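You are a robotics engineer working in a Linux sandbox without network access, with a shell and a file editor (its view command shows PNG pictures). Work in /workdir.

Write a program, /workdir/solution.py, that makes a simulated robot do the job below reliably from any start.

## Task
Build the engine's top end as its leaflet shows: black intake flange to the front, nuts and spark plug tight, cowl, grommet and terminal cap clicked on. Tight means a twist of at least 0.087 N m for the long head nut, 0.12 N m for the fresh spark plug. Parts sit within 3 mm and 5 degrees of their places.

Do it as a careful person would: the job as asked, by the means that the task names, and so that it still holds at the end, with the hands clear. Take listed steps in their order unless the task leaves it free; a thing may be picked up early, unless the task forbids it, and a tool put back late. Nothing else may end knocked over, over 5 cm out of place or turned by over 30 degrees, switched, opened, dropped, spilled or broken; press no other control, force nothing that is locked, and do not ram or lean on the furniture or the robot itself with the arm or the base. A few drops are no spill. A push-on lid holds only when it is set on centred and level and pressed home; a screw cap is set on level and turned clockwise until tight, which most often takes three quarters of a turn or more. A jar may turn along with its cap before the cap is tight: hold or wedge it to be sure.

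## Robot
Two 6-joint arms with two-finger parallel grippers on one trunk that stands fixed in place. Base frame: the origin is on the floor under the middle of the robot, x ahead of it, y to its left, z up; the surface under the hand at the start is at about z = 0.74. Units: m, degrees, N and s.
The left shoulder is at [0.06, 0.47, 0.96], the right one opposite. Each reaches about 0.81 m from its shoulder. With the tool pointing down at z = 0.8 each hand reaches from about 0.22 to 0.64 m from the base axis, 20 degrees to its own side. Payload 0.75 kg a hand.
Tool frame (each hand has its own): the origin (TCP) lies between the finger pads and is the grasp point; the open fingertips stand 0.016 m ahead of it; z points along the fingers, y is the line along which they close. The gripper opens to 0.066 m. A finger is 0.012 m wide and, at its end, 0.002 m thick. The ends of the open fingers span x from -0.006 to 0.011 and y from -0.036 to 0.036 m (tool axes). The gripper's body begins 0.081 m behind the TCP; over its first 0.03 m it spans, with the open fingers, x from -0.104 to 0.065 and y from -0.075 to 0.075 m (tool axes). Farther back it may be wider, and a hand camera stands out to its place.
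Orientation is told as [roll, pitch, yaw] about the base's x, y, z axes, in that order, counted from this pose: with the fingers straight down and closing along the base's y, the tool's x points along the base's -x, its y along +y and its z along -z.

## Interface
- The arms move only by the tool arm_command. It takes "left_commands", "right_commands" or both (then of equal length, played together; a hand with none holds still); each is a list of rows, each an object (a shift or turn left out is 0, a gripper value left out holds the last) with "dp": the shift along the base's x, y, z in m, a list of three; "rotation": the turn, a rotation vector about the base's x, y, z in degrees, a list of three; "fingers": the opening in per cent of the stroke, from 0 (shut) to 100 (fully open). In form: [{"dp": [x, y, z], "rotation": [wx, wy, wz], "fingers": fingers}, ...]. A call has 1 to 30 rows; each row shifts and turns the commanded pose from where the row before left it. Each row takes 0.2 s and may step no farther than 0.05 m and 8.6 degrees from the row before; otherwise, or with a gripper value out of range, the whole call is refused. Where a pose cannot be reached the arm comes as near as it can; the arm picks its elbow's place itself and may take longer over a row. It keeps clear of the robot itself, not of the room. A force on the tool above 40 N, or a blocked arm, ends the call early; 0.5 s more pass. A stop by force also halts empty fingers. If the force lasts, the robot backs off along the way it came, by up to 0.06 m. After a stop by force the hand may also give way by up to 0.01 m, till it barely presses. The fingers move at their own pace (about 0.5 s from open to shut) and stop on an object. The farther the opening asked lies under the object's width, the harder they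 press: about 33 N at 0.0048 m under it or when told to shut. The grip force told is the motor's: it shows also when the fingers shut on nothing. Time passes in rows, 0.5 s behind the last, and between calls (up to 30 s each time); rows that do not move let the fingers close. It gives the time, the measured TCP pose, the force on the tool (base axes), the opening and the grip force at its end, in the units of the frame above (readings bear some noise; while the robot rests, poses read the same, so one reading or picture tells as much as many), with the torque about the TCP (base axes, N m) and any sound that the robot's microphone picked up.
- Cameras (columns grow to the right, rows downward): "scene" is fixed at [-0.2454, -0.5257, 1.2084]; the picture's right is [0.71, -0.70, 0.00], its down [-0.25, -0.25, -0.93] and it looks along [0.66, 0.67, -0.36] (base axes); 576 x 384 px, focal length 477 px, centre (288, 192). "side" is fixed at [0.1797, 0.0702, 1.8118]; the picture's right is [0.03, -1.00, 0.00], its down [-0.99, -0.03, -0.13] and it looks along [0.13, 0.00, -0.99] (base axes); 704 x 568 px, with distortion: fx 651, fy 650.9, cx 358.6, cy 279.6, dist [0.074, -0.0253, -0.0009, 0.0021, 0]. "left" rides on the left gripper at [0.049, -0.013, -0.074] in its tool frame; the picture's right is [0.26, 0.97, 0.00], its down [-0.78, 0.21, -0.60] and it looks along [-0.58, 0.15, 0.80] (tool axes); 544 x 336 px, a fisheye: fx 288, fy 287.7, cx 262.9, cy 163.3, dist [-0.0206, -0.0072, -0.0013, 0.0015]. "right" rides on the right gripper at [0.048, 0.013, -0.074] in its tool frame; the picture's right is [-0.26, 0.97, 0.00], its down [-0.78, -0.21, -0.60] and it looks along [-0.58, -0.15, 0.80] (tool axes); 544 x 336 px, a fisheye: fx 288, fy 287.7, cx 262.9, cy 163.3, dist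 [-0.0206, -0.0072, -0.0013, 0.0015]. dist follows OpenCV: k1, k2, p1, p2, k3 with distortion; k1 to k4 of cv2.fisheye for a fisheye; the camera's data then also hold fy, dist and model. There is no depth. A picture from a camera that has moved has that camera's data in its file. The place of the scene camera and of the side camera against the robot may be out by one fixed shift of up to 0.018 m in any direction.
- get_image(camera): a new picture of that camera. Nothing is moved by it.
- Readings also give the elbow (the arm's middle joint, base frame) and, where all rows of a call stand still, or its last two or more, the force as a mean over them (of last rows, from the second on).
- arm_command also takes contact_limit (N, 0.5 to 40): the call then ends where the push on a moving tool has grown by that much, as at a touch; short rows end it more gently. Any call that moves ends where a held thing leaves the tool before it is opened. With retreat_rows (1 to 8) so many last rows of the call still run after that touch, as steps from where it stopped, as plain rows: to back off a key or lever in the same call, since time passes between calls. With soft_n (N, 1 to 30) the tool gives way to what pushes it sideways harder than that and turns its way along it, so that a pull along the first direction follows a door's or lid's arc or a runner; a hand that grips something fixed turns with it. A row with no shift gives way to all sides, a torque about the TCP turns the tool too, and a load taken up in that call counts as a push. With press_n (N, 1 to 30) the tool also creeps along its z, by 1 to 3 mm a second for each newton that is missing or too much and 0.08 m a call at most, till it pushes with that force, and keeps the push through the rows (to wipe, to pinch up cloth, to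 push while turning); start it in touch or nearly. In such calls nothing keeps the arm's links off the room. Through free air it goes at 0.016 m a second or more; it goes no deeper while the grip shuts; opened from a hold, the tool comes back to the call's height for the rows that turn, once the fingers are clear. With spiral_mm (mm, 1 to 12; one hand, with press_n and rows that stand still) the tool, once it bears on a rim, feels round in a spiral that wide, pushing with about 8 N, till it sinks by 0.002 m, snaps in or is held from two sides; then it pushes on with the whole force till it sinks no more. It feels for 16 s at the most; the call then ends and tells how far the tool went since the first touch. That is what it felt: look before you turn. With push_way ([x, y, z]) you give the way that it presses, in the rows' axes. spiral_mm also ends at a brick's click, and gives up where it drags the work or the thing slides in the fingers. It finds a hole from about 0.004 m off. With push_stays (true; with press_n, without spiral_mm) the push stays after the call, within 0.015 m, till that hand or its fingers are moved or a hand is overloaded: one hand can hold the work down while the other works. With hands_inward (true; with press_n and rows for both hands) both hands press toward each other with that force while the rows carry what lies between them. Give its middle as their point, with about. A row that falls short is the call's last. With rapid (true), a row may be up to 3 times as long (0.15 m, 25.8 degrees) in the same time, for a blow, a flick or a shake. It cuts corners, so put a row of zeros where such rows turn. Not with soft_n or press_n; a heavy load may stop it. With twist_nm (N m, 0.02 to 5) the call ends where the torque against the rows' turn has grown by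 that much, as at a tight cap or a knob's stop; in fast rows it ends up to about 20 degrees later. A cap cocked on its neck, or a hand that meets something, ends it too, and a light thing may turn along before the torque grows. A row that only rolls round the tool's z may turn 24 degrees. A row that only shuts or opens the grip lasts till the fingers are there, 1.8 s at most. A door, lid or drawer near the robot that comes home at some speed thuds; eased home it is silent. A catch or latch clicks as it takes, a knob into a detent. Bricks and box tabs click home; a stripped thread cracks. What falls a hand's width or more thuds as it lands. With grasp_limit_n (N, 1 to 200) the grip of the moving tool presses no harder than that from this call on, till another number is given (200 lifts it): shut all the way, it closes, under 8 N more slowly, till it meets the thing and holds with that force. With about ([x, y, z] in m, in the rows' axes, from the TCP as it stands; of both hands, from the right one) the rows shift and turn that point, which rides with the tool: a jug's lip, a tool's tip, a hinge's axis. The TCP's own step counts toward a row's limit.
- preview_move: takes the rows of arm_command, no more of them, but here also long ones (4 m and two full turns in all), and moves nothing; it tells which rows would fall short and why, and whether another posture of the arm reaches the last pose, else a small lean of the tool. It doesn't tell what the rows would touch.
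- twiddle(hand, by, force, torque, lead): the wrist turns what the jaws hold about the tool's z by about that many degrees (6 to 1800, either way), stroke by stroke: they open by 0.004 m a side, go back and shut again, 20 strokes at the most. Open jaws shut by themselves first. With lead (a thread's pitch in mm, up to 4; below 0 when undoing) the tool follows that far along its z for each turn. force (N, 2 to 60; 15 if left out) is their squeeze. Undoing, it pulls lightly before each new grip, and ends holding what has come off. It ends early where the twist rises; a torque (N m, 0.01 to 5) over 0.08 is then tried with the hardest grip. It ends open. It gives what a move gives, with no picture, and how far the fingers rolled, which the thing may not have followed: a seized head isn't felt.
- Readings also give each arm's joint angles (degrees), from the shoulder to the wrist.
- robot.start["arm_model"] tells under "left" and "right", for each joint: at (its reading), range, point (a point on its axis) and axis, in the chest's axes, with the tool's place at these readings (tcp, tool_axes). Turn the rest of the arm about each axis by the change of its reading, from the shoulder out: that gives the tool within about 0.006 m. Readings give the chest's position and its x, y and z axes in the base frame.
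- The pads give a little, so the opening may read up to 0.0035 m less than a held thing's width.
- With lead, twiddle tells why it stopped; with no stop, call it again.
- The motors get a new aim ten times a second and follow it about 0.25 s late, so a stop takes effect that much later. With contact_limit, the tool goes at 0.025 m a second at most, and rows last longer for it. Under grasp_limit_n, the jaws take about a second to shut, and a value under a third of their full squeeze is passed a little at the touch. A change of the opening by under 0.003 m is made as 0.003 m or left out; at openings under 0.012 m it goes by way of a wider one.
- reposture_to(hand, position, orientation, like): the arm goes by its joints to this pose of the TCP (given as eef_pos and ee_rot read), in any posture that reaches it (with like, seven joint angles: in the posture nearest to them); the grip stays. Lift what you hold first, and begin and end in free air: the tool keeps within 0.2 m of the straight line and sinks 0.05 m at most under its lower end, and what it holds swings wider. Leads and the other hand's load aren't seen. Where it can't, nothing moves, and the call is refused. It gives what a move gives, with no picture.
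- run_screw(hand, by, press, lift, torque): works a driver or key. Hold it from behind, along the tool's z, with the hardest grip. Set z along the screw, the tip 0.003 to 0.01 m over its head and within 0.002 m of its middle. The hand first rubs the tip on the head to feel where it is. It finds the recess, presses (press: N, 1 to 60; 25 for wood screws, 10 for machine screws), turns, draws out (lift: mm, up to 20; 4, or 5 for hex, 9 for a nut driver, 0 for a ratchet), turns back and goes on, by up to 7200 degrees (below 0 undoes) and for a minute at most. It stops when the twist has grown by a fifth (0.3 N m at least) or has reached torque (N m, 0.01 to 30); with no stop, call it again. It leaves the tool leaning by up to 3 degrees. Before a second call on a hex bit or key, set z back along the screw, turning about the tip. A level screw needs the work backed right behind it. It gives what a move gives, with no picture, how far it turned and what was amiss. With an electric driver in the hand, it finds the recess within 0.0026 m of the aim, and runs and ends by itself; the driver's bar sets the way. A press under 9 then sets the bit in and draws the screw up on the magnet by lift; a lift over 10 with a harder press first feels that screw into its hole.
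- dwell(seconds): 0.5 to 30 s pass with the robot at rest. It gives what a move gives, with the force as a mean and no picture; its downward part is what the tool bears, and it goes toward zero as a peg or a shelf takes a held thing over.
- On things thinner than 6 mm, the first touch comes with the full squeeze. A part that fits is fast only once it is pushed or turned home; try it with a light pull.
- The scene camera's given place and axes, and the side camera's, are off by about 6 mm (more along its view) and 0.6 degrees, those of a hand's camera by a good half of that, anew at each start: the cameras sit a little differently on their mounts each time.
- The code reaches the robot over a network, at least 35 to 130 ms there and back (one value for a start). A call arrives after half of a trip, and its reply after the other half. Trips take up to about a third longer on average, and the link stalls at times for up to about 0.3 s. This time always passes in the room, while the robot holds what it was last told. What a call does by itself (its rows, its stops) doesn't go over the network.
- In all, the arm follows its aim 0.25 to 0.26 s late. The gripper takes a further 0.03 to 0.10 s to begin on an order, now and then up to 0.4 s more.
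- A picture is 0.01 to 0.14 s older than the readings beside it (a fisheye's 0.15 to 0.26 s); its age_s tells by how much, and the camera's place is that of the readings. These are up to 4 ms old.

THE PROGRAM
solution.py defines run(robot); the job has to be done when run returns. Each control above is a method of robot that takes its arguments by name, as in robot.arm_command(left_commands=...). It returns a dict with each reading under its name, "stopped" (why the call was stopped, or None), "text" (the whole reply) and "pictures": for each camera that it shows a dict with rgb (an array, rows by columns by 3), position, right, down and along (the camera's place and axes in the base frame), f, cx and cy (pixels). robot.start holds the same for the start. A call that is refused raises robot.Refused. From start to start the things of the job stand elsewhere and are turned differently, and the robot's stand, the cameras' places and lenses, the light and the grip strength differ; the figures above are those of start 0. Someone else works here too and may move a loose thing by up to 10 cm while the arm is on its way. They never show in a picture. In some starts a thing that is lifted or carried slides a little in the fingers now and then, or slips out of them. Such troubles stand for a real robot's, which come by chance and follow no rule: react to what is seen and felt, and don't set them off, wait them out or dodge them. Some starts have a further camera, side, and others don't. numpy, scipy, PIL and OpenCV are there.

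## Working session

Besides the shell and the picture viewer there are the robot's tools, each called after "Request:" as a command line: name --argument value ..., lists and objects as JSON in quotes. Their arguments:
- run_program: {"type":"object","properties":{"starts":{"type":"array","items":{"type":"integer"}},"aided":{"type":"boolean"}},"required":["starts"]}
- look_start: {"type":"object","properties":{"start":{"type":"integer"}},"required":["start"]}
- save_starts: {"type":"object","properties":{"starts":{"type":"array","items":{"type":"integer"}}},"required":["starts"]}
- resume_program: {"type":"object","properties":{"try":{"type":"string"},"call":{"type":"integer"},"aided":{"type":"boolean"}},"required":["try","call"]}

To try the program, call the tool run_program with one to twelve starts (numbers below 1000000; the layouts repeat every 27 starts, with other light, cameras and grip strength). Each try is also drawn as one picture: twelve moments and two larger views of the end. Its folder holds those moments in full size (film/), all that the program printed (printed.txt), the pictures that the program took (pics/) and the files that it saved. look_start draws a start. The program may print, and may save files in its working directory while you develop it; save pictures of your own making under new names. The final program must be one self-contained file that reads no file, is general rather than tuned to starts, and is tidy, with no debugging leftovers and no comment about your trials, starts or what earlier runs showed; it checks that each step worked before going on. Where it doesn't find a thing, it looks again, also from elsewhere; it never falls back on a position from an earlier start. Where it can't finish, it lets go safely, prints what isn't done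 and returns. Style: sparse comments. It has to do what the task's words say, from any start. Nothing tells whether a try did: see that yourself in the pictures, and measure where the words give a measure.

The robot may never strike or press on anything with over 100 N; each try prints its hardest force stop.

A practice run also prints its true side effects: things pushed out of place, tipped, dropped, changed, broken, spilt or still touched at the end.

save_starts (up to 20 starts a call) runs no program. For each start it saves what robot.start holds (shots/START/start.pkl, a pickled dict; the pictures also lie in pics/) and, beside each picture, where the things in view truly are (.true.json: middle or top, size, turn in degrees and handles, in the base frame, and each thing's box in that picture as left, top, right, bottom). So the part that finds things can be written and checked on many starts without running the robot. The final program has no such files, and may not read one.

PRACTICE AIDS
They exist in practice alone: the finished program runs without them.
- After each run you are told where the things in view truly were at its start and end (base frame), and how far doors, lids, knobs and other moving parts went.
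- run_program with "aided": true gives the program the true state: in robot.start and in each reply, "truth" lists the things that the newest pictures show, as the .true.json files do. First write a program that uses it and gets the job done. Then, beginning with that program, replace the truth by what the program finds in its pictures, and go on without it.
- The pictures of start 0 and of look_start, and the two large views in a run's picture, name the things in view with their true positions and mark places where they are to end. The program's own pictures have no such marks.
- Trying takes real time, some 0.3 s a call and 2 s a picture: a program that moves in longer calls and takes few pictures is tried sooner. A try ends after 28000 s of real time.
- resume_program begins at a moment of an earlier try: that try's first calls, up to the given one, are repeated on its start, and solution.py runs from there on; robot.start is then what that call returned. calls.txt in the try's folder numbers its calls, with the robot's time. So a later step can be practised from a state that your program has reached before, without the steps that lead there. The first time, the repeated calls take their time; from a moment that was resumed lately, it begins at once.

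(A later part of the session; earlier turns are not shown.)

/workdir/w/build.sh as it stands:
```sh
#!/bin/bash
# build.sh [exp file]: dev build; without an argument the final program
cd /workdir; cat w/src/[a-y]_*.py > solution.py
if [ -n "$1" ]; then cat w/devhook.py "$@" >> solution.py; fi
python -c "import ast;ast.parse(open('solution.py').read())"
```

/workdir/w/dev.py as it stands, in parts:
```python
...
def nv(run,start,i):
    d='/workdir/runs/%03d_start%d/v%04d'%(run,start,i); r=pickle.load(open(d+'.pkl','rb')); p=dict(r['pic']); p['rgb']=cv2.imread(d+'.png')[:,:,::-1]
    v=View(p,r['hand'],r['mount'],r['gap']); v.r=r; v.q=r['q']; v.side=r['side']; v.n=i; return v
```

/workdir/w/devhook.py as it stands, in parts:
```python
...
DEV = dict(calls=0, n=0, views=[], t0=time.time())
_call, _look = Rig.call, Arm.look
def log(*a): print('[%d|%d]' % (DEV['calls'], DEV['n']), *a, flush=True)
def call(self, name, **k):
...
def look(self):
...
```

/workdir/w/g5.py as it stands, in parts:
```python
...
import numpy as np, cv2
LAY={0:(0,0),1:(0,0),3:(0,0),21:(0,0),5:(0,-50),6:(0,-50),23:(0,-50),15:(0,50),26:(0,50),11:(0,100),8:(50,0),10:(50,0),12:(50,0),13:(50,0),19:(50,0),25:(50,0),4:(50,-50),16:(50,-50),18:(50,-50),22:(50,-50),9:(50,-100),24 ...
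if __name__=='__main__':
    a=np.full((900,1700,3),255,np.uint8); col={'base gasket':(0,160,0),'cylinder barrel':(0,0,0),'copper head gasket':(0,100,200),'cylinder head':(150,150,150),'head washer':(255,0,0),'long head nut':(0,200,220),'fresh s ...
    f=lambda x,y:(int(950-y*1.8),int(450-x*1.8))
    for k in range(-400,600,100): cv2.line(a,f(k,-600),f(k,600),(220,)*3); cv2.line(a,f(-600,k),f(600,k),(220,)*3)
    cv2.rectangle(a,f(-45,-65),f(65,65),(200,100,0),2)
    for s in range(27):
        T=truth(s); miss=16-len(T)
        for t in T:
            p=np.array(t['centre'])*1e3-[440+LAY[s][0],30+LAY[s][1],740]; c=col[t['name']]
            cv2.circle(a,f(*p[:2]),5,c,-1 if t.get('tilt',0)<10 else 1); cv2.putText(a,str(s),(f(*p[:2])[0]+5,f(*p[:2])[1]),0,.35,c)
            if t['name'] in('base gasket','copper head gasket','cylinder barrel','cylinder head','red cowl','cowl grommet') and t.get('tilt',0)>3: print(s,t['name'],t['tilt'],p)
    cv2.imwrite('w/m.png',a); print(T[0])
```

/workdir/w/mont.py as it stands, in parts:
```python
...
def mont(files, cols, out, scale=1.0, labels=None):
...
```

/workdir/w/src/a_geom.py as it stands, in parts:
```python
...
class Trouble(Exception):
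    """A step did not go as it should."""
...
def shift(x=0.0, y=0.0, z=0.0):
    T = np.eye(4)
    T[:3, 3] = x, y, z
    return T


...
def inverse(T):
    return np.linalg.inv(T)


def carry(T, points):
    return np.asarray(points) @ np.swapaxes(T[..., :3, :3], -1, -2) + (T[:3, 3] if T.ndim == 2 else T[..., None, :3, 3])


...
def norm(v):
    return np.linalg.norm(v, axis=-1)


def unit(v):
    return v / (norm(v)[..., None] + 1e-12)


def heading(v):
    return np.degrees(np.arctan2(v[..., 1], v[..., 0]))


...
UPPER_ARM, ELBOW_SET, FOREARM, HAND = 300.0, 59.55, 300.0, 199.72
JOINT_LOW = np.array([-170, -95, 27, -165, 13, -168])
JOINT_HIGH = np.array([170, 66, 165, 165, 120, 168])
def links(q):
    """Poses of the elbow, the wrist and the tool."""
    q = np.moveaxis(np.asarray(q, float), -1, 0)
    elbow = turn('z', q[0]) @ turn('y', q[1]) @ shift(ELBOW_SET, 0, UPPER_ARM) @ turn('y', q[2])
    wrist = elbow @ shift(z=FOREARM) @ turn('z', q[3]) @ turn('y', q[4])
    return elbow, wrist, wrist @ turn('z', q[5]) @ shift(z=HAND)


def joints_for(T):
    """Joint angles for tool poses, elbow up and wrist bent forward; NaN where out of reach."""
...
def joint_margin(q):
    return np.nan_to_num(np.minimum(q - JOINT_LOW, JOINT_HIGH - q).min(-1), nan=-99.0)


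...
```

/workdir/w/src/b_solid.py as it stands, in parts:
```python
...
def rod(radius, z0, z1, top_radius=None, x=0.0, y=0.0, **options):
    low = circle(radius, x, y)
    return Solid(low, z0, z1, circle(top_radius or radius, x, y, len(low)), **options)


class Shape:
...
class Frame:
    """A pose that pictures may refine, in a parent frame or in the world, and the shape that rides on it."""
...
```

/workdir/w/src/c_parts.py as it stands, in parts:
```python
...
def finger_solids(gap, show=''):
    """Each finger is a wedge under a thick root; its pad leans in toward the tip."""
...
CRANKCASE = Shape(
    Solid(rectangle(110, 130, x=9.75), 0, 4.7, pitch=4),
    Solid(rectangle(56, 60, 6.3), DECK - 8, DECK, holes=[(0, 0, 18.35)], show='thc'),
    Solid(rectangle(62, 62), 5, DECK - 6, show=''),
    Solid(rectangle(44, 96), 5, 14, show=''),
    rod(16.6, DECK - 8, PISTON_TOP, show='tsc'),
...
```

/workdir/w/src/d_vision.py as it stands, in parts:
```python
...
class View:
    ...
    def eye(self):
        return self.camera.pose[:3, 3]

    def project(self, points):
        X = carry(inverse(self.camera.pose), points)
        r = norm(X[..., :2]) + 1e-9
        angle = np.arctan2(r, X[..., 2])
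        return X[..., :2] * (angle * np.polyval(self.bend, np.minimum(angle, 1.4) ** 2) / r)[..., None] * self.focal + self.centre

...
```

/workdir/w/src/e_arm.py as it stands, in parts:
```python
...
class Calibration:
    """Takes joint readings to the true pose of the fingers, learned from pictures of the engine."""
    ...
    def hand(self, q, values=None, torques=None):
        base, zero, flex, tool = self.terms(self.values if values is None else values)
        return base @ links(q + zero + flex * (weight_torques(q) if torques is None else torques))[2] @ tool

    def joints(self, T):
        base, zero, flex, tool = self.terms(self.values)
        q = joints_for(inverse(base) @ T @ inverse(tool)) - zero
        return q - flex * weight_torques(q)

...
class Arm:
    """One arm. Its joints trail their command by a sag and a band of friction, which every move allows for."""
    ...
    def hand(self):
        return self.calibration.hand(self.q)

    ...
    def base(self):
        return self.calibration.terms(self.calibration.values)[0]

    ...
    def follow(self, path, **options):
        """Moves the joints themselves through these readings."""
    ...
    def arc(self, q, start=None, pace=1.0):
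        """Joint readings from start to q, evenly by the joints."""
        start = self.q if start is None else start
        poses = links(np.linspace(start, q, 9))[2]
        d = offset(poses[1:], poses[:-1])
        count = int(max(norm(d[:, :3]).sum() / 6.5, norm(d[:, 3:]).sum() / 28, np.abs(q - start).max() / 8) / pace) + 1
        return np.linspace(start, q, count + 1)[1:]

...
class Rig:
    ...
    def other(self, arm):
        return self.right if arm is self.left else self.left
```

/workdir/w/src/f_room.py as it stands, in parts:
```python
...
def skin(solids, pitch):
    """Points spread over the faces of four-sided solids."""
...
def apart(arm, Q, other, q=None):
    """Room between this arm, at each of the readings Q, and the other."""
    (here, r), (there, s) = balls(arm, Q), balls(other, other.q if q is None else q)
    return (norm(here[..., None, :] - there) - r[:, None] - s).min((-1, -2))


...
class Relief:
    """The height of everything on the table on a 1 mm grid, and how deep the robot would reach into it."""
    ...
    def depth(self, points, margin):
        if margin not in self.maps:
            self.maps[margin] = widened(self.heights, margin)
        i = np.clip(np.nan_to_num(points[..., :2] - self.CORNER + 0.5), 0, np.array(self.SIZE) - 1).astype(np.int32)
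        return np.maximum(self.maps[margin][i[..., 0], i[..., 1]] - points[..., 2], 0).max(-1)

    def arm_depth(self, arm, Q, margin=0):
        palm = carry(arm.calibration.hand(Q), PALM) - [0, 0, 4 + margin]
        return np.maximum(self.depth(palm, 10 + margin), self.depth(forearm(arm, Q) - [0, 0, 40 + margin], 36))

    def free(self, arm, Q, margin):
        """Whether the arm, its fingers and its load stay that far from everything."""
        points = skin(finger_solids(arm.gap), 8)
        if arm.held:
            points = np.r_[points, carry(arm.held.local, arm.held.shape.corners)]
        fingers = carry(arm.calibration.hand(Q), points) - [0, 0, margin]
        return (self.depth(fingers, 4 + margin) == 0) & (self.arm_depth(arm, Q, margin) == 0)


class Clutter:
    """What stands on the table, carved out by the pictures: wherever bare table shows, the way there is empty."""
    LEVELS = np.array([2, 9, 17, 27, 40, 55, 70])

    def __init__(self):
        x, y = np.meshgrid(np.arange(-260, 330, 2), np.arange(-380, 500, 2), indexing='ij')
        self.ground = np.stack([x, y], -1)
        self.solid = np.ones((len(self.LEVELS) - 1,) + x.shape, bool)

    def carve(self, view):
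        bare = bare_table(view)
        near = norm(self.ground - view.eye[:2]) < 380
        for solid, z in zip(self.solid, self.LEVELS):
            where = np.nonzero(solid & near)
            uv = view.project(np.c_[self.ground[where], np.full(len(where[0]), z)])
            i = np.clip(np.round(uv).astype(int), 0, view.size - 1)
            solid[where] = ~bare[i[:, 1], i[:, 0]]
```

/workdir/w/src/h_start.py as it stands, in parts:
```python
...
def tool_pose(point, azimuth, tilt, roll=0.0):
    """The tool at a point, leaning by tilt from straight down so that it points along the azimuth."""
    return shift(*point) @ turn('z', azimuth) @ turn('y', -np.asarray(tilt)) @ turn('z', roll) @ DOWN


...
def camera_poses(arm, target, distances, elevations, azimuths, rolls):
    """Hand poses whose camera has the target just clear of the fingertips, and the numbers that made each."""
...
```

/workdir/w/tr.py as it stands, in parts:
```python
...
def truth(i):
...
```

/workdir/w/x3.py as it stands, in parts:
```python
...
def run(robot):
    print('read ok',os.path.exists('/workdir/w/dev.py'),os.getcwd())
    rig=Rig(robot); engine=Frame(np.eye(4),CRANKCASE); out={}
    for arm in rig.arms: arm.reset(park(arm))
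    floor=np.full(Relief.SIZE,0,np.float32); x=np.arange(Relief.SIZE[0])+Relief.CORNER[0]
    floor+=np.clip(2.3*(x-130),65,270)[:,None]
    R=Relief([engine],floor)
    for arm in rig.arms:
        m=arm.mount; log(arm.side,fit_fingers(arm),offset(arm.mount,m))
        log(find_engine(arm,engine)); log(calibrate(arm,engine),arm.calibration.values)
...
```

Request:
run_program --starts '[17,0,5]' --aided true

```text
start 17: the program ran to its end; ended at 180 s after 144 calls; force stops 0; side effects: none; picture: runs/013_start17/film.png
truly, at the start (base frame, m): base gasket middle [0.455, 0.3, 0.756], turned -90.0 degrees; cylinder barrel middle [0.676, 0.21, 0.764], turned 133.0 degrees; copper head gasket middle [0.455, 0.21, 0.756], turned -90.0 degrees; cylinder head middle [0.563, 0.304, 0.754], turned -26.0 degrees; head washer middle [0.435, -0.129, 0.756], turned -90.0 degrees; head washer middle [0.434, -0.16, 0.747], turned -101.0 degrees; head washer middle [0.435, -0.217, 0.756], turned -90.0 degrees; head washer middle [0.435, -0.261, 0.756], turned -90.0 degrees; long head nut middle [0.585, -0.073, 0.745], turned 119.0 degrees; long head nut middle [0.397, -0.123, 0.748], turned -95.0 degrees; long head nut middle [0.476, -0.127, 0.748], turned -77.0 degrees; long head nut middle [0.515, -0.207, 0.748], turned -115.0 degrees; fresh spark plug middle [0.556, -0.149, 0.749], turned 162.0 degrees; red cowl middle [0.608, -0.246, 0.761], turned -75.0 degrees; cowl grommet middle [0.641, -0.147, 0.747], turned -88.0 degrees; terminal cap middle [0.681, -0.199, 0.749], turned 169.0 degrees
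truly, at the end (base frame, m): base gasket middle [0.455, 0.3, 0.756], turned -90.0 degrees; cylinder barrel middle [0.676, 0.21, 0.764], turned 133.0 degrees; copper head gasket middle [0.455, 0.21, 0.756], turned -90.0 degrees; cylinder head middle [0.563, 0.304, 0.754], turned -26.0 degrees; head washer middle [0.435, -0.129, 0.756], turned -90.0 degrees; head washer middle [0.434, -0.16, 0.747], turned -101.0 degrees; head washer middle [0.435, -0.217, 0.756], turned -90.0 degrees; head washer middle [0.435, -0.261, 0.756], turned -90.0 degrees; long head nut middle [0.585, -0.073, 0.745], turned 119.0 degrees; long head nut middle [0.397, -0.123, 0.748], turned -95.0 degrees; long head nut middle [0.476, -0.127, 0.748], turned -77.0 degrees; long head nut middle [0.515, -0.207, 0.748], turned -115.0 degrees; fresh spark plug middle [0.556, -0.149, 0.749], turned 162.0 degrees; red cowl middle [0.608, -0.246, 0.761], turned -75.0 degrees; cowl grommet middle [0.641, -0.147, 0.747], turned -88.0 degrees; terminal cap middle [0.681, -0.199, 0.749], turned 169.0 degrees
18] 0 330 [290.  80. -30.   0.]
[60|19] 0 200 [290.  75.  30.   0.]
[60|19] fit 0.86 [ 0.02  0.02  0.06 -1.25 -1.35  0.59]
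[63|20] 0 70 [290.  65. -20.   0.]
[63|20] fit 0.83 [ 0.08 -0.01  0.02 -0.74 -0.25  0.47]
[66|21] 140 70 [290.  50.  20.   0.]
[66|21] fit 0.85 [ 0.09 -0.21 -0.15 -1.18 -0.64  0.49]
[69|22] 140 200 [290.  55. -20.   0.]
[69|22] fit 0.76 [ 0.43  0.12 -0.12 -0.65 -1.74  2.35]
[72|23] 140 330 [290.  60.  30.   0.]
[72|23] [ -0.26   0.09   0.04  13.23 -15.3   -2.18   0.     0.13  -0.61  -0.11   2.25   0.21   0.    -0.     0.1    0.17   0.19   0.    -0.01  -0.07   0.     0.56   0.19  -0.32]
[80|25] right True [-0.29 -0.09 -0.23 -2.93 -0.82  5.13]
[83|26] fit 0.82 [-0.14  0.71  1.58  6.61 -5.84 -1.51]
[83|26] True
[86|27] fit 0.82 [-0.19 -0.28 -0.11 -1.91 -1.69 -0.51]
[89|28] fit 0.84 [-0.14 -0.05  0.11 -1.04 -1.29 -0.15]
[92|29] fit 0.82 [-0.05  0.1  -0.28  0.17 -0.55 -0.36]
[95|30] fit 0.85 [ 0.05 -0.02 -0.04  0.67 -0.63  0.6 ]
[98|31] fit 0.90 [ 0.16 -0.11 -0.11 -1.3  -0.31  0.14]
[101|32] fit 0.80 [ 0.09  0.04  0.03  0.16 -0.49 -0.07]
[104|33] fit 0.87 [ 0.05  0.19 -0.13  0.01  0.11  0.4 ]
[107|34] fit 0.78 [-0.73  0.11  0.02  0.24  1.36  0.81]
[110|35] fit 0.81 [ 0.05 -0.1  -0.    0.22 -0.14  0.88]
[113|36] fit 0.77 [-0.07  0.19 -0.09  0.49  0.08  0.32]
[116|37] fit 0.79 [-0.02 -0.06 -0.04 -0.35 -0.26  0.05]
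[116|37] True [-0.02  0.13 -0.03  6.6  -5.14 -1.82 -0.    0.07 -0.36  0.41  0.63 -1.31 -0.   -0.   -0.03  0.01  0.38 -0.   -0.02  0.03 -0.01  0.43 -0.03  0.24]
[119|38] -140 -30 [290.  70.  20.   0.]
[119|38] fit 0.91 [ 0.17 -0.01 -0.09  0.23 -0.54  0.55]
[122|39] -140 -150 [290.  80. -30.   0.]
[122|39] fit 0.85 [-0.    0.21 -0.01  0.87  1.47  0.05]
[125|40] -140 -270 [290.  80.  30.   0.]
[125|40] fit 0.85 [ 0.03  0.24 -0.03 -0.48  1.91  0.33]
[128|41] 0 -270 [290.  75. -30.   0.]
[128|41] fit 0.86 [ 0.2   0.1   0.07 -0.24  0.46  0.08]
[131|42] 0 -150 [290.  65.  30.   0.]
[131|42] fit 0.77 [-0.51  0.06  0.08  0.29  2.28  1.58]
[134|43] 0 -30 [320.  60. -20.   0.]
[134|43] fit 0.87 [ 0.01  0.05  0.06  0.22 -0.18 -0.01]
[137|44] 140 -30 [320.  45.  10.   0.]
[137|44] fit 0.83 [-0.9   0.03  0.03 -0.8   2.05  1.71]
[140|45] 140 -150 [290.  50. -30.   0.]
[143|46] 140 -270 [290.  55.  20.   0.]
[143|46] fit 0.80 [-0.12  0.07 -0.03 -0.87  0.6   1.3 ]
[143|46] [ 0.33 -0.15 -0.2   6.77 -2.6  -4.74 -0.   -0.21 -0.28  0.45  0.79 -1.49  0.    0.03  0.04  0.26  0.36  0.   -0.04  0.04 -0.01  0.44  0.03 -0.27]
[144|46] time 104.31029200553894

start 0: the program ran to its end; ended at 194 s after 144 calls; force stops 0; side effects: none; picture: runs/013_start0/film.png
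truly, at the start (base frame, m): base gasket middle [0.305, 0.3, 0.756], turned -90.0 degrees; cylinder barrel middle [0.309, 0.404, 0.764], turned -166.0 degrees; copper head gasket middle [0.304, 0.21, 0.756], turned -88.0 degrees; cylinder head middle [0.531, 0.213, 0.754], turned 114.0 degrees; head washer middle [0.281, -0.141, 0.747], turned -85.0 degrees; head washer middle [0.285, -0.173, 0.756], turned -90.0 degrees; head washer middle [0.284, -0.205, 0.747], turned -88.0 degrees; head washer middle [0.285, -0.251, 0.751], turned -88.0 degrees; long head nut middle [0.427, -0.07, 0.748], turned -81.0 degrees; long head nut middle [0.264, -0.065, 0.748], turned -127.0 degrees; long head nut middle [0.351, -0.142, 0.748], turned -102.0 degrees; long head nut middle [0.319, -0.155, 0.748], turned -92.0 degrees; fresh spark plug middle [0.415, -0.12, 0.767], turned -90.0 degrees; red cowl middle [0.45, -0.223, 0.761], turned 48.0 degrees; cowl grommet middle [0.507, -0.106, 0.747], turned -97.0 degrees; terminal cap middle [0.56, -0.138, 0.756], turned -68.0 degrees
truly, at the end (base frame, m): base gasket middle [0.305, 0.3, 0.756], turned -90.0 degrees; cylinder barrel middle [0.309, 0.404, 0.764], turned -166.0 degrees; copper head gasket middle [0.304, 0.21, 0.756], turned -88.0 degrees; cylinder head middle [0.531, 0.213, 0.754], turned 114.0 degrees; head washer middle [0.281, -0.141, 0.747], turned -85.0 degrees; head washer middle [0.285, -0.173, 0.756], turned -90.0 degrees; head washer middle [0.284, -0.205, 0.747], turned -88.0 degrees; head washer middle [0.285, -0.251, 0.751], turned -88.0 degrees; long head nut middle [0.427, -0.07, 0.748], turned -81.0 degrees; long head nut middle [0.264, -0.065, 0.748], turned -127.0 degrees; long head nut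 middle [0.351, -0.142, 0.748], turned -102.0 degrees; long head nut middle [0.319, -0.155, 0.748], turned -92.0 degrees; fresh spark plug middle [0.415, -0.12, 0.767], turned -90.0 degrees; red cowl middle [0.45, -0.223, 0.761], turned 48.0 degrees; cowl grommet middle [0.507, -0.106, 0.747], turned -97.0 degrees; terminal cap middle [0.56, -0.138, 0.756], turned -68.0 degrees
. -30.   0.]
[51|16] fit 0.77 [ 0.    0.17 -0.11  1.13 -1.24 -0.23]
[54|17] -140 330 [290.  80.  30.   0.]
[57|18] 0 330 [290.  80. -30.   0.]
[60|19] 0 200 [290.  80.  30.   0.]
[60|19] fit 0.88 [-0.01 -0.2   0.12 -1.97 -1.78  0.67]
[63|20] 0 70 [290.  80. -30.   0.]
[63|20] fit 0.83 [ 0.01  0.07  0.05 -0.2  -0.17  0.43]
[66|21] 140 70 [290.  65.  30.   0.]
[69|22] 140 200 [290.  75. -30.   0.]
[69|22] fit 0.84 [ 0.01  0.16 -0.01 -0.48  0.16  2.09]
[72|23] 140 330 [290.  75.  30.   0.]
[72|23] [  0.15  -0.23  -1.07 -15.71 -16.22  -2.05  -0.     0.12  -0.63   3.67   1.12   3.     0.     0.01   0.17   0.27   0.18   0.     0.02  -0.04   0.03   0.44   0.12  -0.02]
[80|25] right True [-0.22 -0.47 -0.16 -1.87 -4.15  1.96]
[83|26] fit 0.84 [ 0.8   2.66  0.92 18.14 -5.41 -2.27]
[83|26] True
[86|27] fit 0.87 [-0.16 -0.1  -0.16 -0.04 -0.8   0.17]
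[89|28] fit 0.85 [ 0.09  0.03  0.02  0.02 -1.13  0.31]
[92|29] fit 0.86 [ 0.06  0.06 -0.07 -0.29 -0.6   0.52]
[95|30] fit 0.87 [ 0.16 -0.27  0.    0.38 -1.01 -0.31]
[98|31] fit 0.88 [ 0.07 -0.22 -0.07 -0.64  0.06 -0.29]
[101|32] fit 0.87 [-0.01 -0.12 -0.09  0.15 -0.24  0.55]
[104|33] fit 0.88 [ 0.02  0.06 -0.18  0.4   0.02 -0.  ]
[107|34] fit 0.88 [-0.19  0.09  0.08  0.4   0.07  0.6 ]
[110|35] fit 0.83 [ 0.07 -0.1  -0.06  0.03  0.6  -0.24]
[113|36] fit 0.86 [-0.06  0.12  0.04  0.24  0.07  0.32]
[116|37] fit 0.84 [-0.13  0.01  0.08  0.06 -0.15  0.02]
[116|37] True [-0.11 -0.08 -0.94 20.13 -6.41 -0.13 -0.    0.6  -0.65  2.92  0.68 -1.23  0.   -0.03  0.05 -0.15  0.25  0.    0.    0.06 -0.01  0.5   0.12  0.16]
[119|38] -140 -30 [290.  80.  30.   0.]
[119|38] fit 0.88 [-0.08  0.1  -0.04  1.77  0.05  0.42]
[122|39] -140 -150 [290.  80. -30.   0.]
[122|39] fit 0.88 [-0.02  0.13 -0.07  1.01  1.03 -0.27]
[125|40] -140 -270 [290.  80.  30.   0.]
[125|40] fit 0.79 [ 0.26  0.07 -0.   -0.36  0.76 -0.94]
[128|41] 0 -270 [290.  80. -30.   0.]
[128|41] fit 0.86 [ 0.13  0.15  0.14 -0.25  1.43  0.09]
[131|42] 0 -150 [290.  80.  30.   0.]
[131|42] fit 0.86 [-0.11  0.01 -0.12 -0.86  1.22  0.18]
[134|43] 0 -30 [290.  70. -30.   0.]
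[134|43] fit 0.89 [-0.01 -0.11  0.01 -0.09 -0.24  0.24]
[137|44] 140 -30 [290.  55.  30.   0.]
[137|44] fit 0.82 [-0.34  0.08  0.14 -1.    2.26 -0.19]
[140|45] 140 -150 [290.  70. -30.   0.]
[143|46] 140 -270 [290.  75.  30.   0.]
[143|46] [ 0.33 -0.39 -0.97 21.1  -4.78 -3.12 -0.    0.38 -0.73  2.92  0.89 -1.25  0.    0.01  0.13  0.09  0.28  0.    0.    0.07 -0.01  0.5   0.24 -0.19]
[144|46] time 112.45458364486694

start 5: the program ran to its end; ended at 183 s after 144 calls; force stops 0; side effects: none; picture: runs/013_start5/film.png
truly, at the start (base frame, m): base gasket middle [0.305, 0.25, 0.756], turned -90.0 degrees; cylinder barrel middle [0.423, 0.116, 0.764], turned 26.0 degrees; copper head gasket middle [0.305, 0.16, 0.756], turned -90.0 degrees; cylinder head middle [0.513, 0.237, 0.754], turned 164.0 degrees; head washer middle [0.285, -0.179, 0.756], turned -90.0 degrees; head washer middle [0.285, -0.223, 0.756], turned -90.0 degrees; head washer middle [0.285, -0.267, 0.756], turned -90.0 degrees; head washer middle [0.285, -0.311, 0.756], turned -90.0 degrees; long head nut middle [0.364, -0.19, 0.748], turned -111.0 degrees; long head nut middle [0.374, -0.107, 0.748], turned -95.0 degrees; long head nut middle [0.273, -0.135, 0.748], turned -74.0 degrees; long head nut middle [0.348, -0.254, 0.745], turned 90.0 degrees; fresh spark plug middle [0.415, -0.199, 0.749], turned 177.0 degrees; red cowl middle [0.435, -0.299, 0.761], turned -77.0 degrees; cowl grommet middle [0.548, -0.117, 0.747], turned -99.0 degrees; terminal cap middle [0.485, -0.201, 0.749], turned -111.0 degrees
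truly, at the end (base frame, m): base gasket middle [0.305, 0.25, 0.756], turned -90.0 degrees; cylinder barrel middle [0.423, 0.116, 0.764], turned 26.0 degrees; copper head gasket middle [0.305, 0.16, 0.756], turned -90.0 degrees; cylinder head middle [0.513, 0.237, 0.754], turned 164.0 degrees; head washer middle [0.285, -0.179, 0.756], turned -90.0 degrees; head washer middle [0.285, -0.223, 0.756], turned -90.0 degrees; head washer middle [0.285, -0.267, 0.756], turned -90.0 degrees; head washer middle [0.285, -0.311, 0.756], turned -90.0 degrees; long head nut middle [0.364, -0.19, 0.748], turned -111.0 degrees; long head nut middle [0.374, -0.107, 0.748], turned -95.0 degrees; long head nut middle [0.273, -0.135, 0.748], turned -74.0 degrees; long head nut middle [0.348, -0.254, 0.745], turned 90.0 degrees; fresh spark plug middle [0.415, -0.199, 0.749], turned 177.0 degrees; red cowl middle [0.435, -0.299, 0.761], turned -77.0 degrees; cowl grommet middle [0.548, -0.117, 0.747], turned -99.0 degrees; terminal cap middle [0.485, -0.201, 0.749], turned -111.0 degrees
.18]
[51|16] -140 200 [290.  80. -30.   0.]
[51|16] fit 0.80 [-0.18  0.14 -0.09  0.71 -0.8  -0.53]
[54|17] -140 330 [290.  80.  30.   0.]
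[57|18] 0 330 [290.  80. -30.   0.]
[60|19] 0 200 [290.  80.  30.   0.]
[60|19] fit 0.86 [-0.06 -0.11  0.12 -2.2  -0.99  0.89]
[63|20] 0 70 [290.  75. -30.   0.]
[63|20] fit 0.85 [ 0.03  0.15 -0.04 -0.33 -0.37  0.02]
[66|21] 140 70 [320.  65.  20.   0.]
[69|22] 140 200 [290.  70. -30.   0.]
[72|23] 140 330 [290.  75.  30.   0.]
[72|23] [-0.05 -0.33  0.13  2.54  0.04 -2.28  0.    0.25 -0.27 -0.32 -0.03  0.49  0.   -0.    0.11 -0.04  0.19  0.   -0.05  0.09  0.    0.64  0.17 -0.34]
[80|25] right True [ 0.11 -0.15 -0.24  0.2  -0.2   3.3 ]
[83|26] fit 0.82 [ 2.58 -0.55 -2.32 -6.36 -9.27  0.58]
[83|26] True
[86|27] fit 0.86 [-0.    0.13  0.13 -0.65  0.12 -0.87]
[89|28] fit 0.84 [ 0.02 -0.21 -0.   -0.49 -0.18 -1.2 ]
[92|29] fit 0.87 [ 0.14  0.11  0.03 -0.32  0.09  0.16]
[95|30] fit 0.84 [ 0.08 -0.19  0.04  0.37  0.1   0.44]
[98|31] fit 0.83 [-0.02 -0.28 -0.04 -0.98  0.43 -0.19]
[101|32] fit 0.81 [ 0.03  0.1   0.03  0.37 -0.26  0.03]
[104|33] fit 0.83 [ 0.21  0.18 -0.13  0.05 -0.16  0.05]
[107|34] fit 0.83 [-0.36  0.14  0.13  0.29  0.68  0.55]
[110|35] fit 0.86 [ 0.03 -0.03 -0.08  0.09  0.43 -0.56]
[113|36] fit 0.87 [-0.15  0.24 -0.02  0.19 -0.02  0.38]
[116|37] fit 0.86 [ 0.02 -0.06 -0.08 -0.4  -0.47 -0.11]
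[116|37] True [  0.09   0.28  -0.44 -13.32 -15.25  -2.06  -0.    -0.13  -0.32   0.52  -2.15   2.02  -0.    -0.    -0.01   0.07   0.16   0.     0.03   0.02   0.02   0.43   0.03   0.17]
[119|38] -140 -30 [290.  80.  30.   0.]
[119|38] fit 0.89 [ 0.05 -0.01 -0.04  1.04 -0.12  0.46]
[122|39] -140 -150 [290.  80. -30.   0.]
[122|39] fit 0.86 [-0.15  0.1  -0.1   1.41  1.62  0.02]
[125|40] -140 -270 [290.  80.  30.   0.]
[125|40] fit 0.82 [-0.08  0.28 -0.05  0.22  1.37  0.36]
[128|41] 0 -270 [290.  80. -30.   0.]
[128|41] fit 0.89 [-0.05  0.15  0.11  0.31  1.69  0.74]
[131|42] 0 -150 [290.  80.  30.   0.]
[131|42] fit 0.84 [-0.22 -0.03 -0.08 -0.55  1.55  0.14]
[134|43] 0 -30 [290.  75. -30.   0.]
[134|43] fit 0.89 [ 0.04 -0.16 -0.06 -0.58 -0.26 -0.14]
[137|44] 140 -30 [290.  60.  20.   0.]
[137|44] fit 0.75 [ 0.02  0.15 -0.1  -1.35  0.58 -1.19]
[140|45] 140 -150 [290.  70. -30.   0.]
[143|46] 140 -270 [290.  75.  30.   0.]
[143|46] [  0.36   0.05  -0.41 -12.51 -14.77  -3.71  -0.    -0.16  -0.64   0.51  -2.03   2.07   0.     0.03   0.1    0.19   0.28   0.     0.03   0.02   0.02   0.49   0.19  -0.13]
[144|46] time 108.30932188034058
```

```bash
cd /workdir; head -3 runs/013_start17/printed.txt; python -c "
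import sys; sys.path.insert(0,'w')
from mont import *
f=lambda s,i:np.ascontiguousarray(cv2.imread('runs/013_start%d/v%04d.png'%(s,i))[::-1,::-1])
I=list(range(14,23))+list(range(37,46))
mont([f(17,i) for i in I],3,'w/m.png',.85,I)
"
```

```text
read ok True /workdir/runs/013_start17
[9|2] left True [-0.08  0.39 -0.02  1.65  1.15  3.17]
[12|3] fit 0.84 [ 1.52  1.24 -0.22  9.79 -7.95 -0.31]
```

View /workdir/w/m.png

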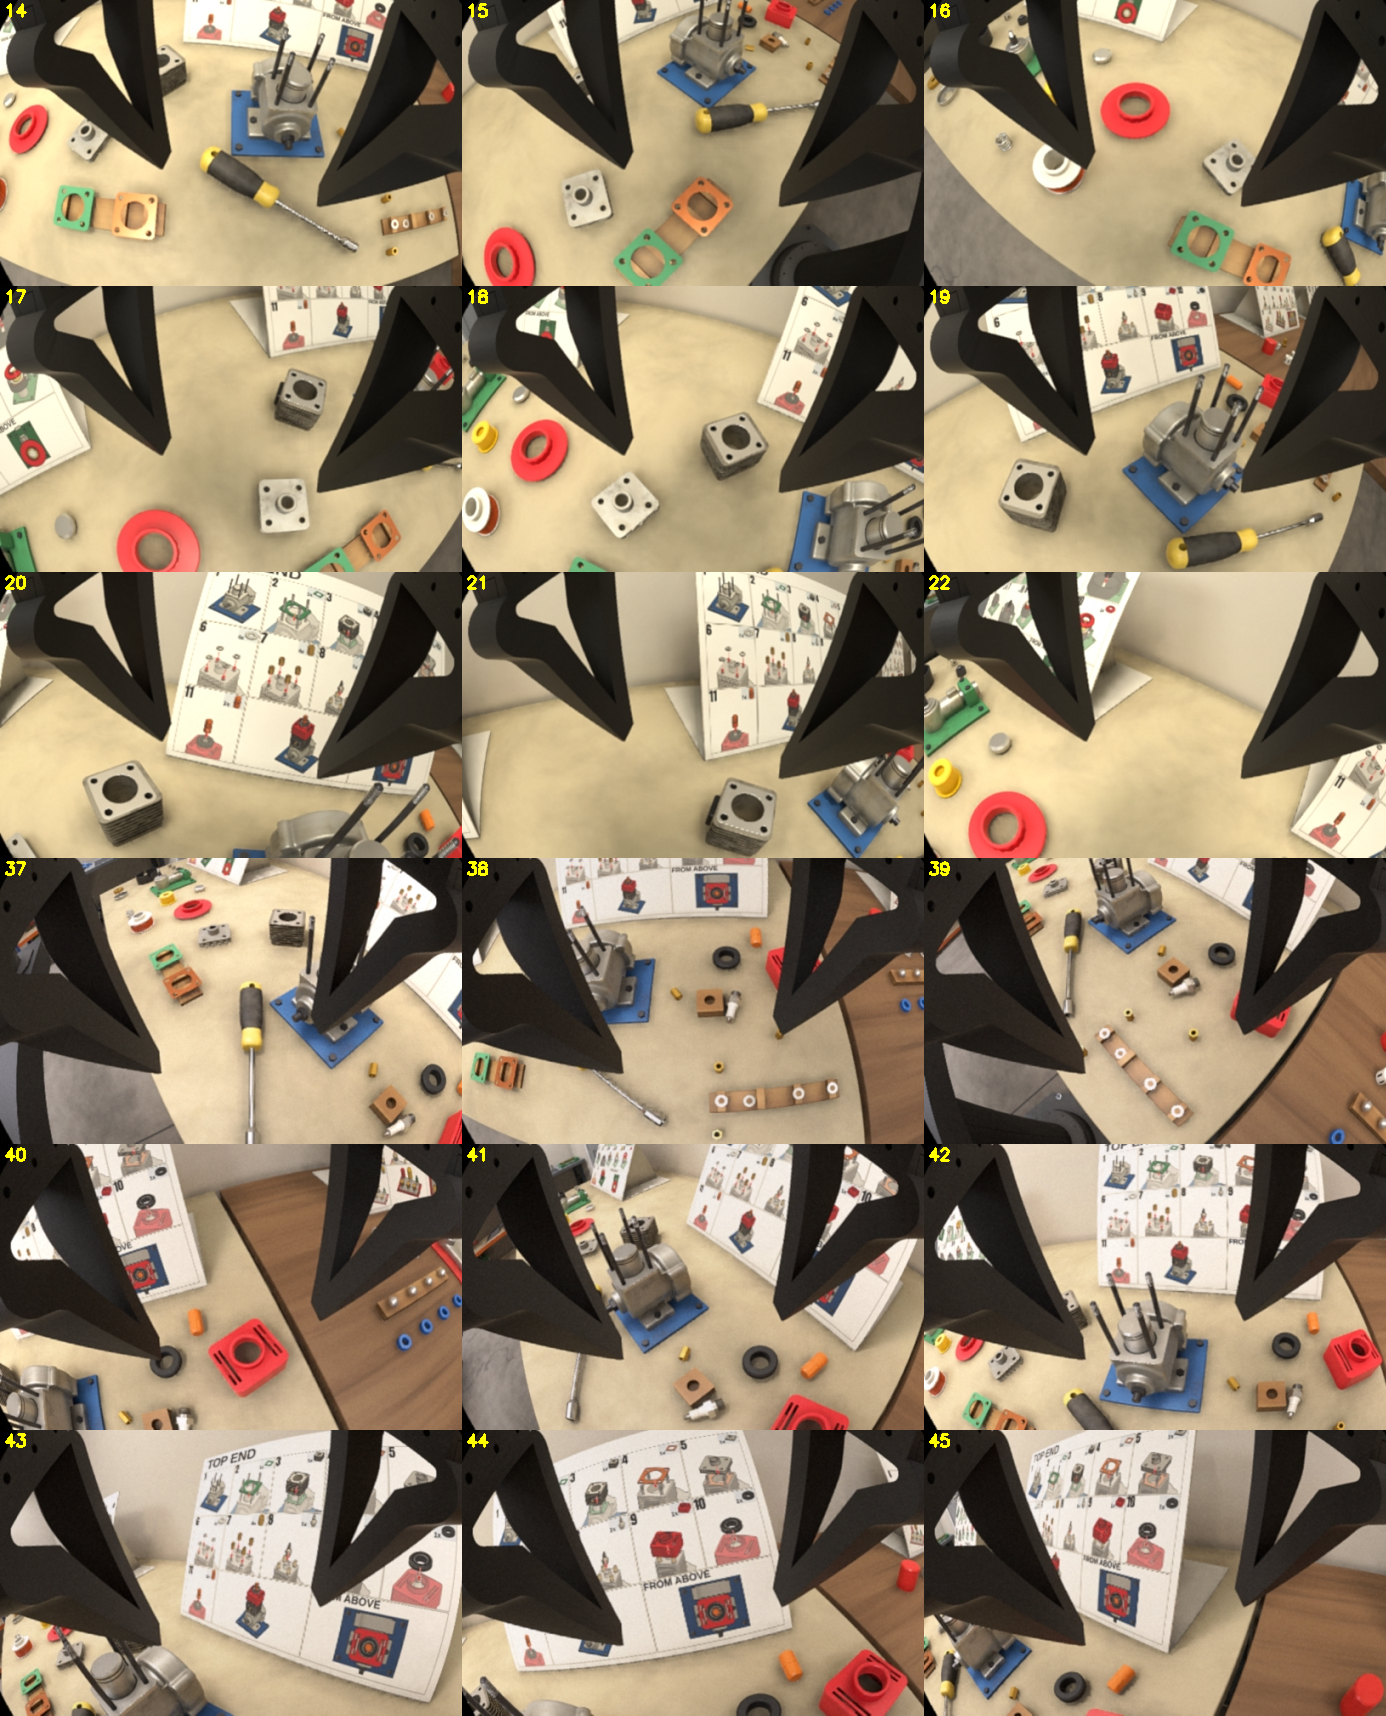

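```bash
cd /workdir; python - <<'EOF'
p='w/src/f_room.py'; s=open(p).read()
a=s.index("    def free(self, arm, Q, margin):"); b=s.index("class Clutter:")
s=s[:a]+'''    def reach_depth(self, arm, Q, margin):
        """The same for the whole arm with its fingers and its load."""
        points = skin(finger_solids(arm.gap), 9)
        if arm.held:
            points = np.r_[points, carry(arm.held.local, arm.held.shape.corners[::2])]
        fingers = carry(arm.calibration.hand(Q), points) - [0, 0, margin]
        return np.maximum(self.depth(fingers, 4 + margin), self.arm_depth(arm, Q, margin))


def raised(q, height):
    """Joint readings with the hand that much higher, drawn in where the arm would have to stretch."""
    T = shift(z=height) @ links(q)[2]
    wrist = T[:3, 3] - HAND * T[:3, 2]
    T[:2, 3] -= unit(wrist[:2]) * max(0, norm(wrist[:2]) - np.sqrt(max(590 ** 2 - wrist[2] ** 2, 0)))
    up = joints_for(T)
    return np.clip(np.where(np.abs(up - q) < 60, up, q), JOINT_LOW + 3, JOINT_HIGH - 3) if height else q


def route(arm, goal, relief):
    """Way points to the goal by the joints, and how near the way comes to anything."""
    start, best = arm.q, None
    for first, last in sorted(np.ndindex(5, 5), key=sum):
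        stops = [start, raised(start, 55 * first), raised(goal, 55 * last), goal]
        Q = np.concatenate([arm.arc(b, a, pace=0.5) for a, b in zip(stops, stops[1:])])
        gap = apart(arm, Q, arm.rig.other(arm))
        risk = np.maximum(relief.reach_depth(arm, Q, 1), -gap)
        cost = 30 * risk.sum() + relief.reach_depth(arm, Q, 14).sum() + np.maximum(25 - gap, 0).sum() + 0.5 * len(Q)
        if best is None or cost < best[0]:
            best = cost, stops, risk[2:-2].max(initial=0)
        if cost <= 0.5 * len(Q):
            break
    return best[1:]


def travel(arm, goal, relief):
    stops, risk = route(arm, goal, relief)
    if risk > 6:
        raise Trouble(f'the {arm.side} arm has no free way')
    pace = 0.7 if arm.held else 1.0
    if not arm.follow(np.concatenate([arm.arc(b, a, pace) for a, b in zip(stops, stops[1:])])):
        raise Trouble(f'the {arm.side} arm was stopped on its way')


'''+s[b:]
open(p,'w').write(s)
p='w/devhook.py'; s=open(p).read()
s=s.replace("def log(*a): print('[%d|%d]' % (DEV['calls'], DEV['n']), *a, flush=True)","LOG = open('log.txt', 'w')\ndef log(*a): print('[%d|%d]' % (DEV['calls'], DEV['n']), *a, flush=True, file=LOG)")
s+='''
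LAY={0:(0,0),1:(0,0),3:(0,0),21:(0,0),5:(0,-50),6:(0,-50),23:(0,-50),15:(0,50),26:(0,50),11:(0,100),8:(50,0),10:(50,0),12:(50,0),13:(50,0),19:(50,0),25:(50,0),4:(50,-50),16:(50,-50),18:(50,-50),22:(50,-50),9:(50,-100),24:(50,100),20:(100,0),2:(100,-50),7:(100,-100),14:(100,50),17:(150,0)}
START = int(os.getcwd().split('start')[-1].split('_')[0])
ORIGIN = np.array([440 + LAY[START % 27][0], 30 + LAY[START % 27][1], 740.])
def shots():
    sys.path.insert(0, '/workdir/w'); c = os.getcwd(); os.chdir('/workdir'); import tr; T = tr.truth(START % 27); os.chdir(c)
    return [(t['name'], np.array(t['centre']) * 1e3 - ORIGIN, t['yaw'], t.get('tilt', 0), np.array(t['size']) * 1e3) for t in T]
def resumed_rig(robot, run):
    C = pickle.load(open('/workdir/runs/%03d_start%d/cal.pkl' % (run, START), 'rb')); rig = Rig.__new__(Rig)
    rig.robot, rig.reply, rig.still = robot, dict(robot.start), False; rig.arms = []
    for side, command in zip(('left', 'right'), C['command']):
        a = Arm.__new__(Arm); a.rig, a.side, a.shoulder = rig, side, shift(60, 470 if side == 'left' else -470, 960); c = C[side]
        a.calibration = Calibration(c['shoulder']); a.calibration.values = c['values']; a.calibration.sights = c['sights']
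        a.mount, a.command, a.bias, a.held = c['mount'], command, np.zeros((2, 6)), None; rig.arms.append(a)
    rig.left, rig.right = rig.arms; DEV['calls'] = C['calls']; return rig
'''
open(p,'w').write(s)
EOF
cat > w/x4.py <<'EOF'
def park(arm):
    s=1 if arm.side=='left' else -1
    return joints_for(inverse(arm.shoulder)@tool_pose((330,s*330,1040),-s*25,3))
def run(robot):
    rig=resumed_rig(robot,13); engine=Frame(np.eye(4),CRANKCASE); T=shots()
    floor=np.full(Relief.SIZE,0,np.float32); x=np.arange(Relief.SIZE[0])+Relief.CORNER[0]
    floor+=np.clip(2.3*(x-150),0,270)[:,None]; floor[x<195-ORIGIN[0]]=92; floor[:,880:]=np.maximum(floor[:,880:],50)
    R=Relief([engine]+[Frame(shift(*p[:2]),Shape(rod(s[:2].max()*.7,0,p[2]+s[2]/2))) for n,p,y,t,s in T],floor)
    seen=set(); index=[]
    for arm in rig.arms:
        for n,p,y,t,s in T:
            if (p[1]>0)!=(arm.side=='left') or (n,t>20) in seen: continue
            if START==5 and not (t>60 or 'barrel' in n or 'head' in n[-4:]): continue
            seen.add((n,t>20)); outward=heading(p-arm.base[:3,3]); D=165 if s.max()>50 else 135
            for el,az in ((85,0),(60,60),(60,-60),(35,-50),(20,0),(35,50),(50,120),(50,-120)):
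                poses,grid=camera_poses(arm,p,D+np.array([0,15,30,50,80]),el+np.arange(-10,26,5),outward+az+np.arange(-30,31,10),[0])
                Q=arm.calibration.joints(poses); cost=norm((grid-[D,el,outward+az,0])/[2,1,1.5,1]); ok=joint_margin(Q)>3; Q,cost,grid=Q[ok],cost[ok],grid[ok]
                if not len(Q): continue
                cost[R.reach_depth(arm,Q,4)>0]=np.inf; k=cost.argmin()
                if np.isfinite(cost[k]):
                    try: travel(arm,Q[k],R)
                    except Trouble as e: log(e); continue
                    v=arm.look(); log(n,grid[k]-[0,0,outward,0]); index.append((v.n,n,p,y,t))
        travel(arm,park(arm),R)
    pickle.dump(index,open('index.pkl','wb'))
EOF
w/build.sh w/x4.py; tail -3 runs/013_start0/calls.txt
```

```text
142 190.1 s dwell
143 190.2 s get_image
144 193.6 s arm_command
```

Request:
resume_program --try "013_start0" --call 144 --aided true

```text
start 0: the program ran to its end; ended at 763 s after 280 calls; force stops 0; side effects: none; picture: runs/014_start0/film.png
truly, at the start (base frame, m): base gasket middle [0.305, 0.3, 0.756], turned -90.0 degrees; cylinder barrel middle [0.309, 0.404, 0.764], turned -166.0 degrees; copper head gasket middle [0.304, 0.21, 0.756], turned -88.0 degrees; cylinder head middle [0.531, 0.213, 0.754], turned 114.0 degrees; head washer middle [0.281, -0.141, 0.747], turned -85.0 degrees; head washer middle [0.285, -0.173, 0.756], turned -90.0 degrees; head washer middle [0.284, -0.205, 0.747], turned -88.0 degrees; head washer middle [0.285, -0.251, 0.751], turned -88.0 degrees; long head nut middle [0.427, -0.07, 0.748], turned -81.0 degrees; long head nut middle [0.264, -0.065, 0.748], turned -127.0 degrees; long head nut middle [0.351, -0.142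, 0.748], turned -102.0 degrees; long head nut middle [0.319, -0.155, 0.748], turned -92.0 degrees; fresh spark plug middle [0.415, -0.12, 0.767], turned -90.0 degrees; red cowl middle [0.45, -0.223, 0.761], turned 48.0 degrees; cowl grommet middle [0.507, -0.106, 0.747], turned -97.0 degrees; terminal cap middle [0.56, -0.138, 0.756], turned -68.0 degrees
truly, at the end (base frame, m): base gasket middle [0.305, 0.3, 0.756], turned -90.0 degrees; cylinder barrel middle [0.309, 0.404, 0.764], turned -166.0 degrees; copper head gasket middle [0.304, 0.21, 0.756], turned -88.0 degrees; cylinder head middle [0.531, 0.213, 0.754], turned 114.0 degrees; head washer middle [0.281, -0.141, 0.747], turned -85.0 degrees; head washer middle [0.285, -0.173, 0.756], turned -90.0 degrees; head washer middle [0.284, -0.205, 0.747], turned -88.0 degrees; head washer middle [0.285, -0.251, 0.751], turned -88.0 degrees; long head nut middle [0.427, -0.07, 0.748], turned -81.0 degrees; long head nut middle [0.264, -0.065, 0.748], turned -127.0 degrees; long head nut middle [0.351, -0.142, 0.748], turned -102.0 degrees; long head nut middle [0.319, -0.155, 0.748], turned -92.0 degrees; fresh spark plug middle [0.415, -0.12, 0.767], turned -90.0 degrees; red cowl middle [0.533, -0.237, 0.761], turned 49.0 degrees; cowl grommet middle [0.507, -0.106, 0.747], turned -97.0 degrees; terminal cap middle [0.56, -0.138, 0.756], turned -68.0 degrees
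```

Request:
resume_program --try "013_start5" --call 144 --aided true

```text
start 5: the program ran to its end; ended at 449 s after 132 calls; force stops 0; side effects: none; picture: runs/015_start5/film.png
truly, at the start (base frame, m): base gasket middle [0.305, 0.25, 0.756], turned -90.0 degrees; cylinder barrel middle [0.423, 0.116, 0.764], turned 26.0 degrees; copper head gasket middle [0.305, 0.16, 0.756], turned -90.0 degrees; cylinder head middle [0.513, 0.237, 0.754], turned 164.0 degrees; head washer middle [0.285, -0.179, 0.756], turned -90.0 degrees; head washer middle [0.285, -0.223, 0.756], turned -90.0 degrees; head washer middle [0.285, -0.267, 0.756], turned -90.0 degrees; head washer middle [0.285, -0.311, 0.756], turned -90.0 degrees; long head nut middle [0.364, -0.19, 0.748], turned -111.0 degrees; long head nut middle [0.374, -0.107, 0.748], turned -95.0 degrees; long head nut middle [0.273, -0.135, 0.748], turned -74.0 degrees; long head nut middle [0.348, -0.254, 0.745], turned 90.0 degrees; fresh spark plug middle [0.415, -0.199, 0.749], turned 177.0 degrees; red cowl middle [0.435, -0.299, 0.761], turned -77.0 degrees; cowl grommet middle [0.548, -0.117, 0.747], turned -99.0 degrees; terminal cap middle [0.485, -0.201, 0.749], turned -111.0 degrees
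truly, at the end (base frame, m): base gasket middle [0.305, 0.25, 0.756], turned -90.0 degrees; cylinder barrel middle [0.423, 0.116, 0.764], turned 26.0 degrees; copper head gasket middle [0.305, 0.16, 0.756], turned -90.0 degrees; cylinder head middle [0.513, 0.237, 0.754], turned 164.0 degrees; head washer middle [0.285, -0.179, 0.756], turned -90.0 degrees; head washer middle [0.285, -0.223, 0.756], turned -90.0 degrees; head washer middle [0.285, -0.267, 0.756], turned -90.0 degrees; head washer middle [0.285, -0.311, 0.756], turned -90.0 degrees; long head nut middle [0.364, -0.19, 0.748], turned -111.0 degrees; long head nut middle [0.374, -0.107, 0.748], turned -95.0 degrees; long head nut middle [0.273, -0.135, 0.748], turned -74.0 degrees; long head nut middle [0.348, -0.254, 0.745], turned 90.0 degrees; fresh spark plug middle [0.415, -0.199, 0.749], turned 177.0 degrees; red cowl middle [0.435, -0.299, 0.761], turned -77.0 degrees; cowl grommet middle [0.548, -0.117, 0.747], turned -99.0 degrees; terminal cap middle [0.485, -0.201, 0.749], turned -111.0 degrees
```

```bash
cd /workdir; cat > w/h5.py <<'EOF'
exec(open('/workdir/w/dev.py').read())
def cut(v,p,r,size=260,g=1.):
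    c=v.project(p); R=int(r*288/norm(p-v.eye))+2; a=cv2.copyMakeBorder(v.rgb[:,:,::-1],200,200,200,200,0); x,y=(c+200).astype(int)
    a=a[y-R:y+R,x-R:x+R]; a=((a/255.)**g*255).astype(np.uint8)
    return np.ascontiguousarray(cv2.resize(a,(size,size),interpolation=cv2.INTER_CUBIC)[::-1,::-1])
if __name__=='__main__':
  for run,st,out in ((14,0,'w/m.png'),(15,5,'w/m1.png')):
    I=pickle.load(open('runs/%03d_start%d/index.pkl'%(run,st),'rb')); ims=[];lab=[]
    for i,n,p,y,t in I:
        if 'gasket' in n: continue
        v=nv(run,st,i); r=dict(barrel=55,head=48,cowl=58,grommet=30,plug=35,cap=25,nut=16,washer=16)[n.split()[-1]]
        ims.append(cut(v,p,r,200 if st==0 else 260,.6 if n.split()[-1] in('barrel','grommet') else 1)); lab.append(i)
    mont(ims,8 if st==0 else 6,out,1,lab)
EOF
python w/h5.py
```

```text
(no output)
```

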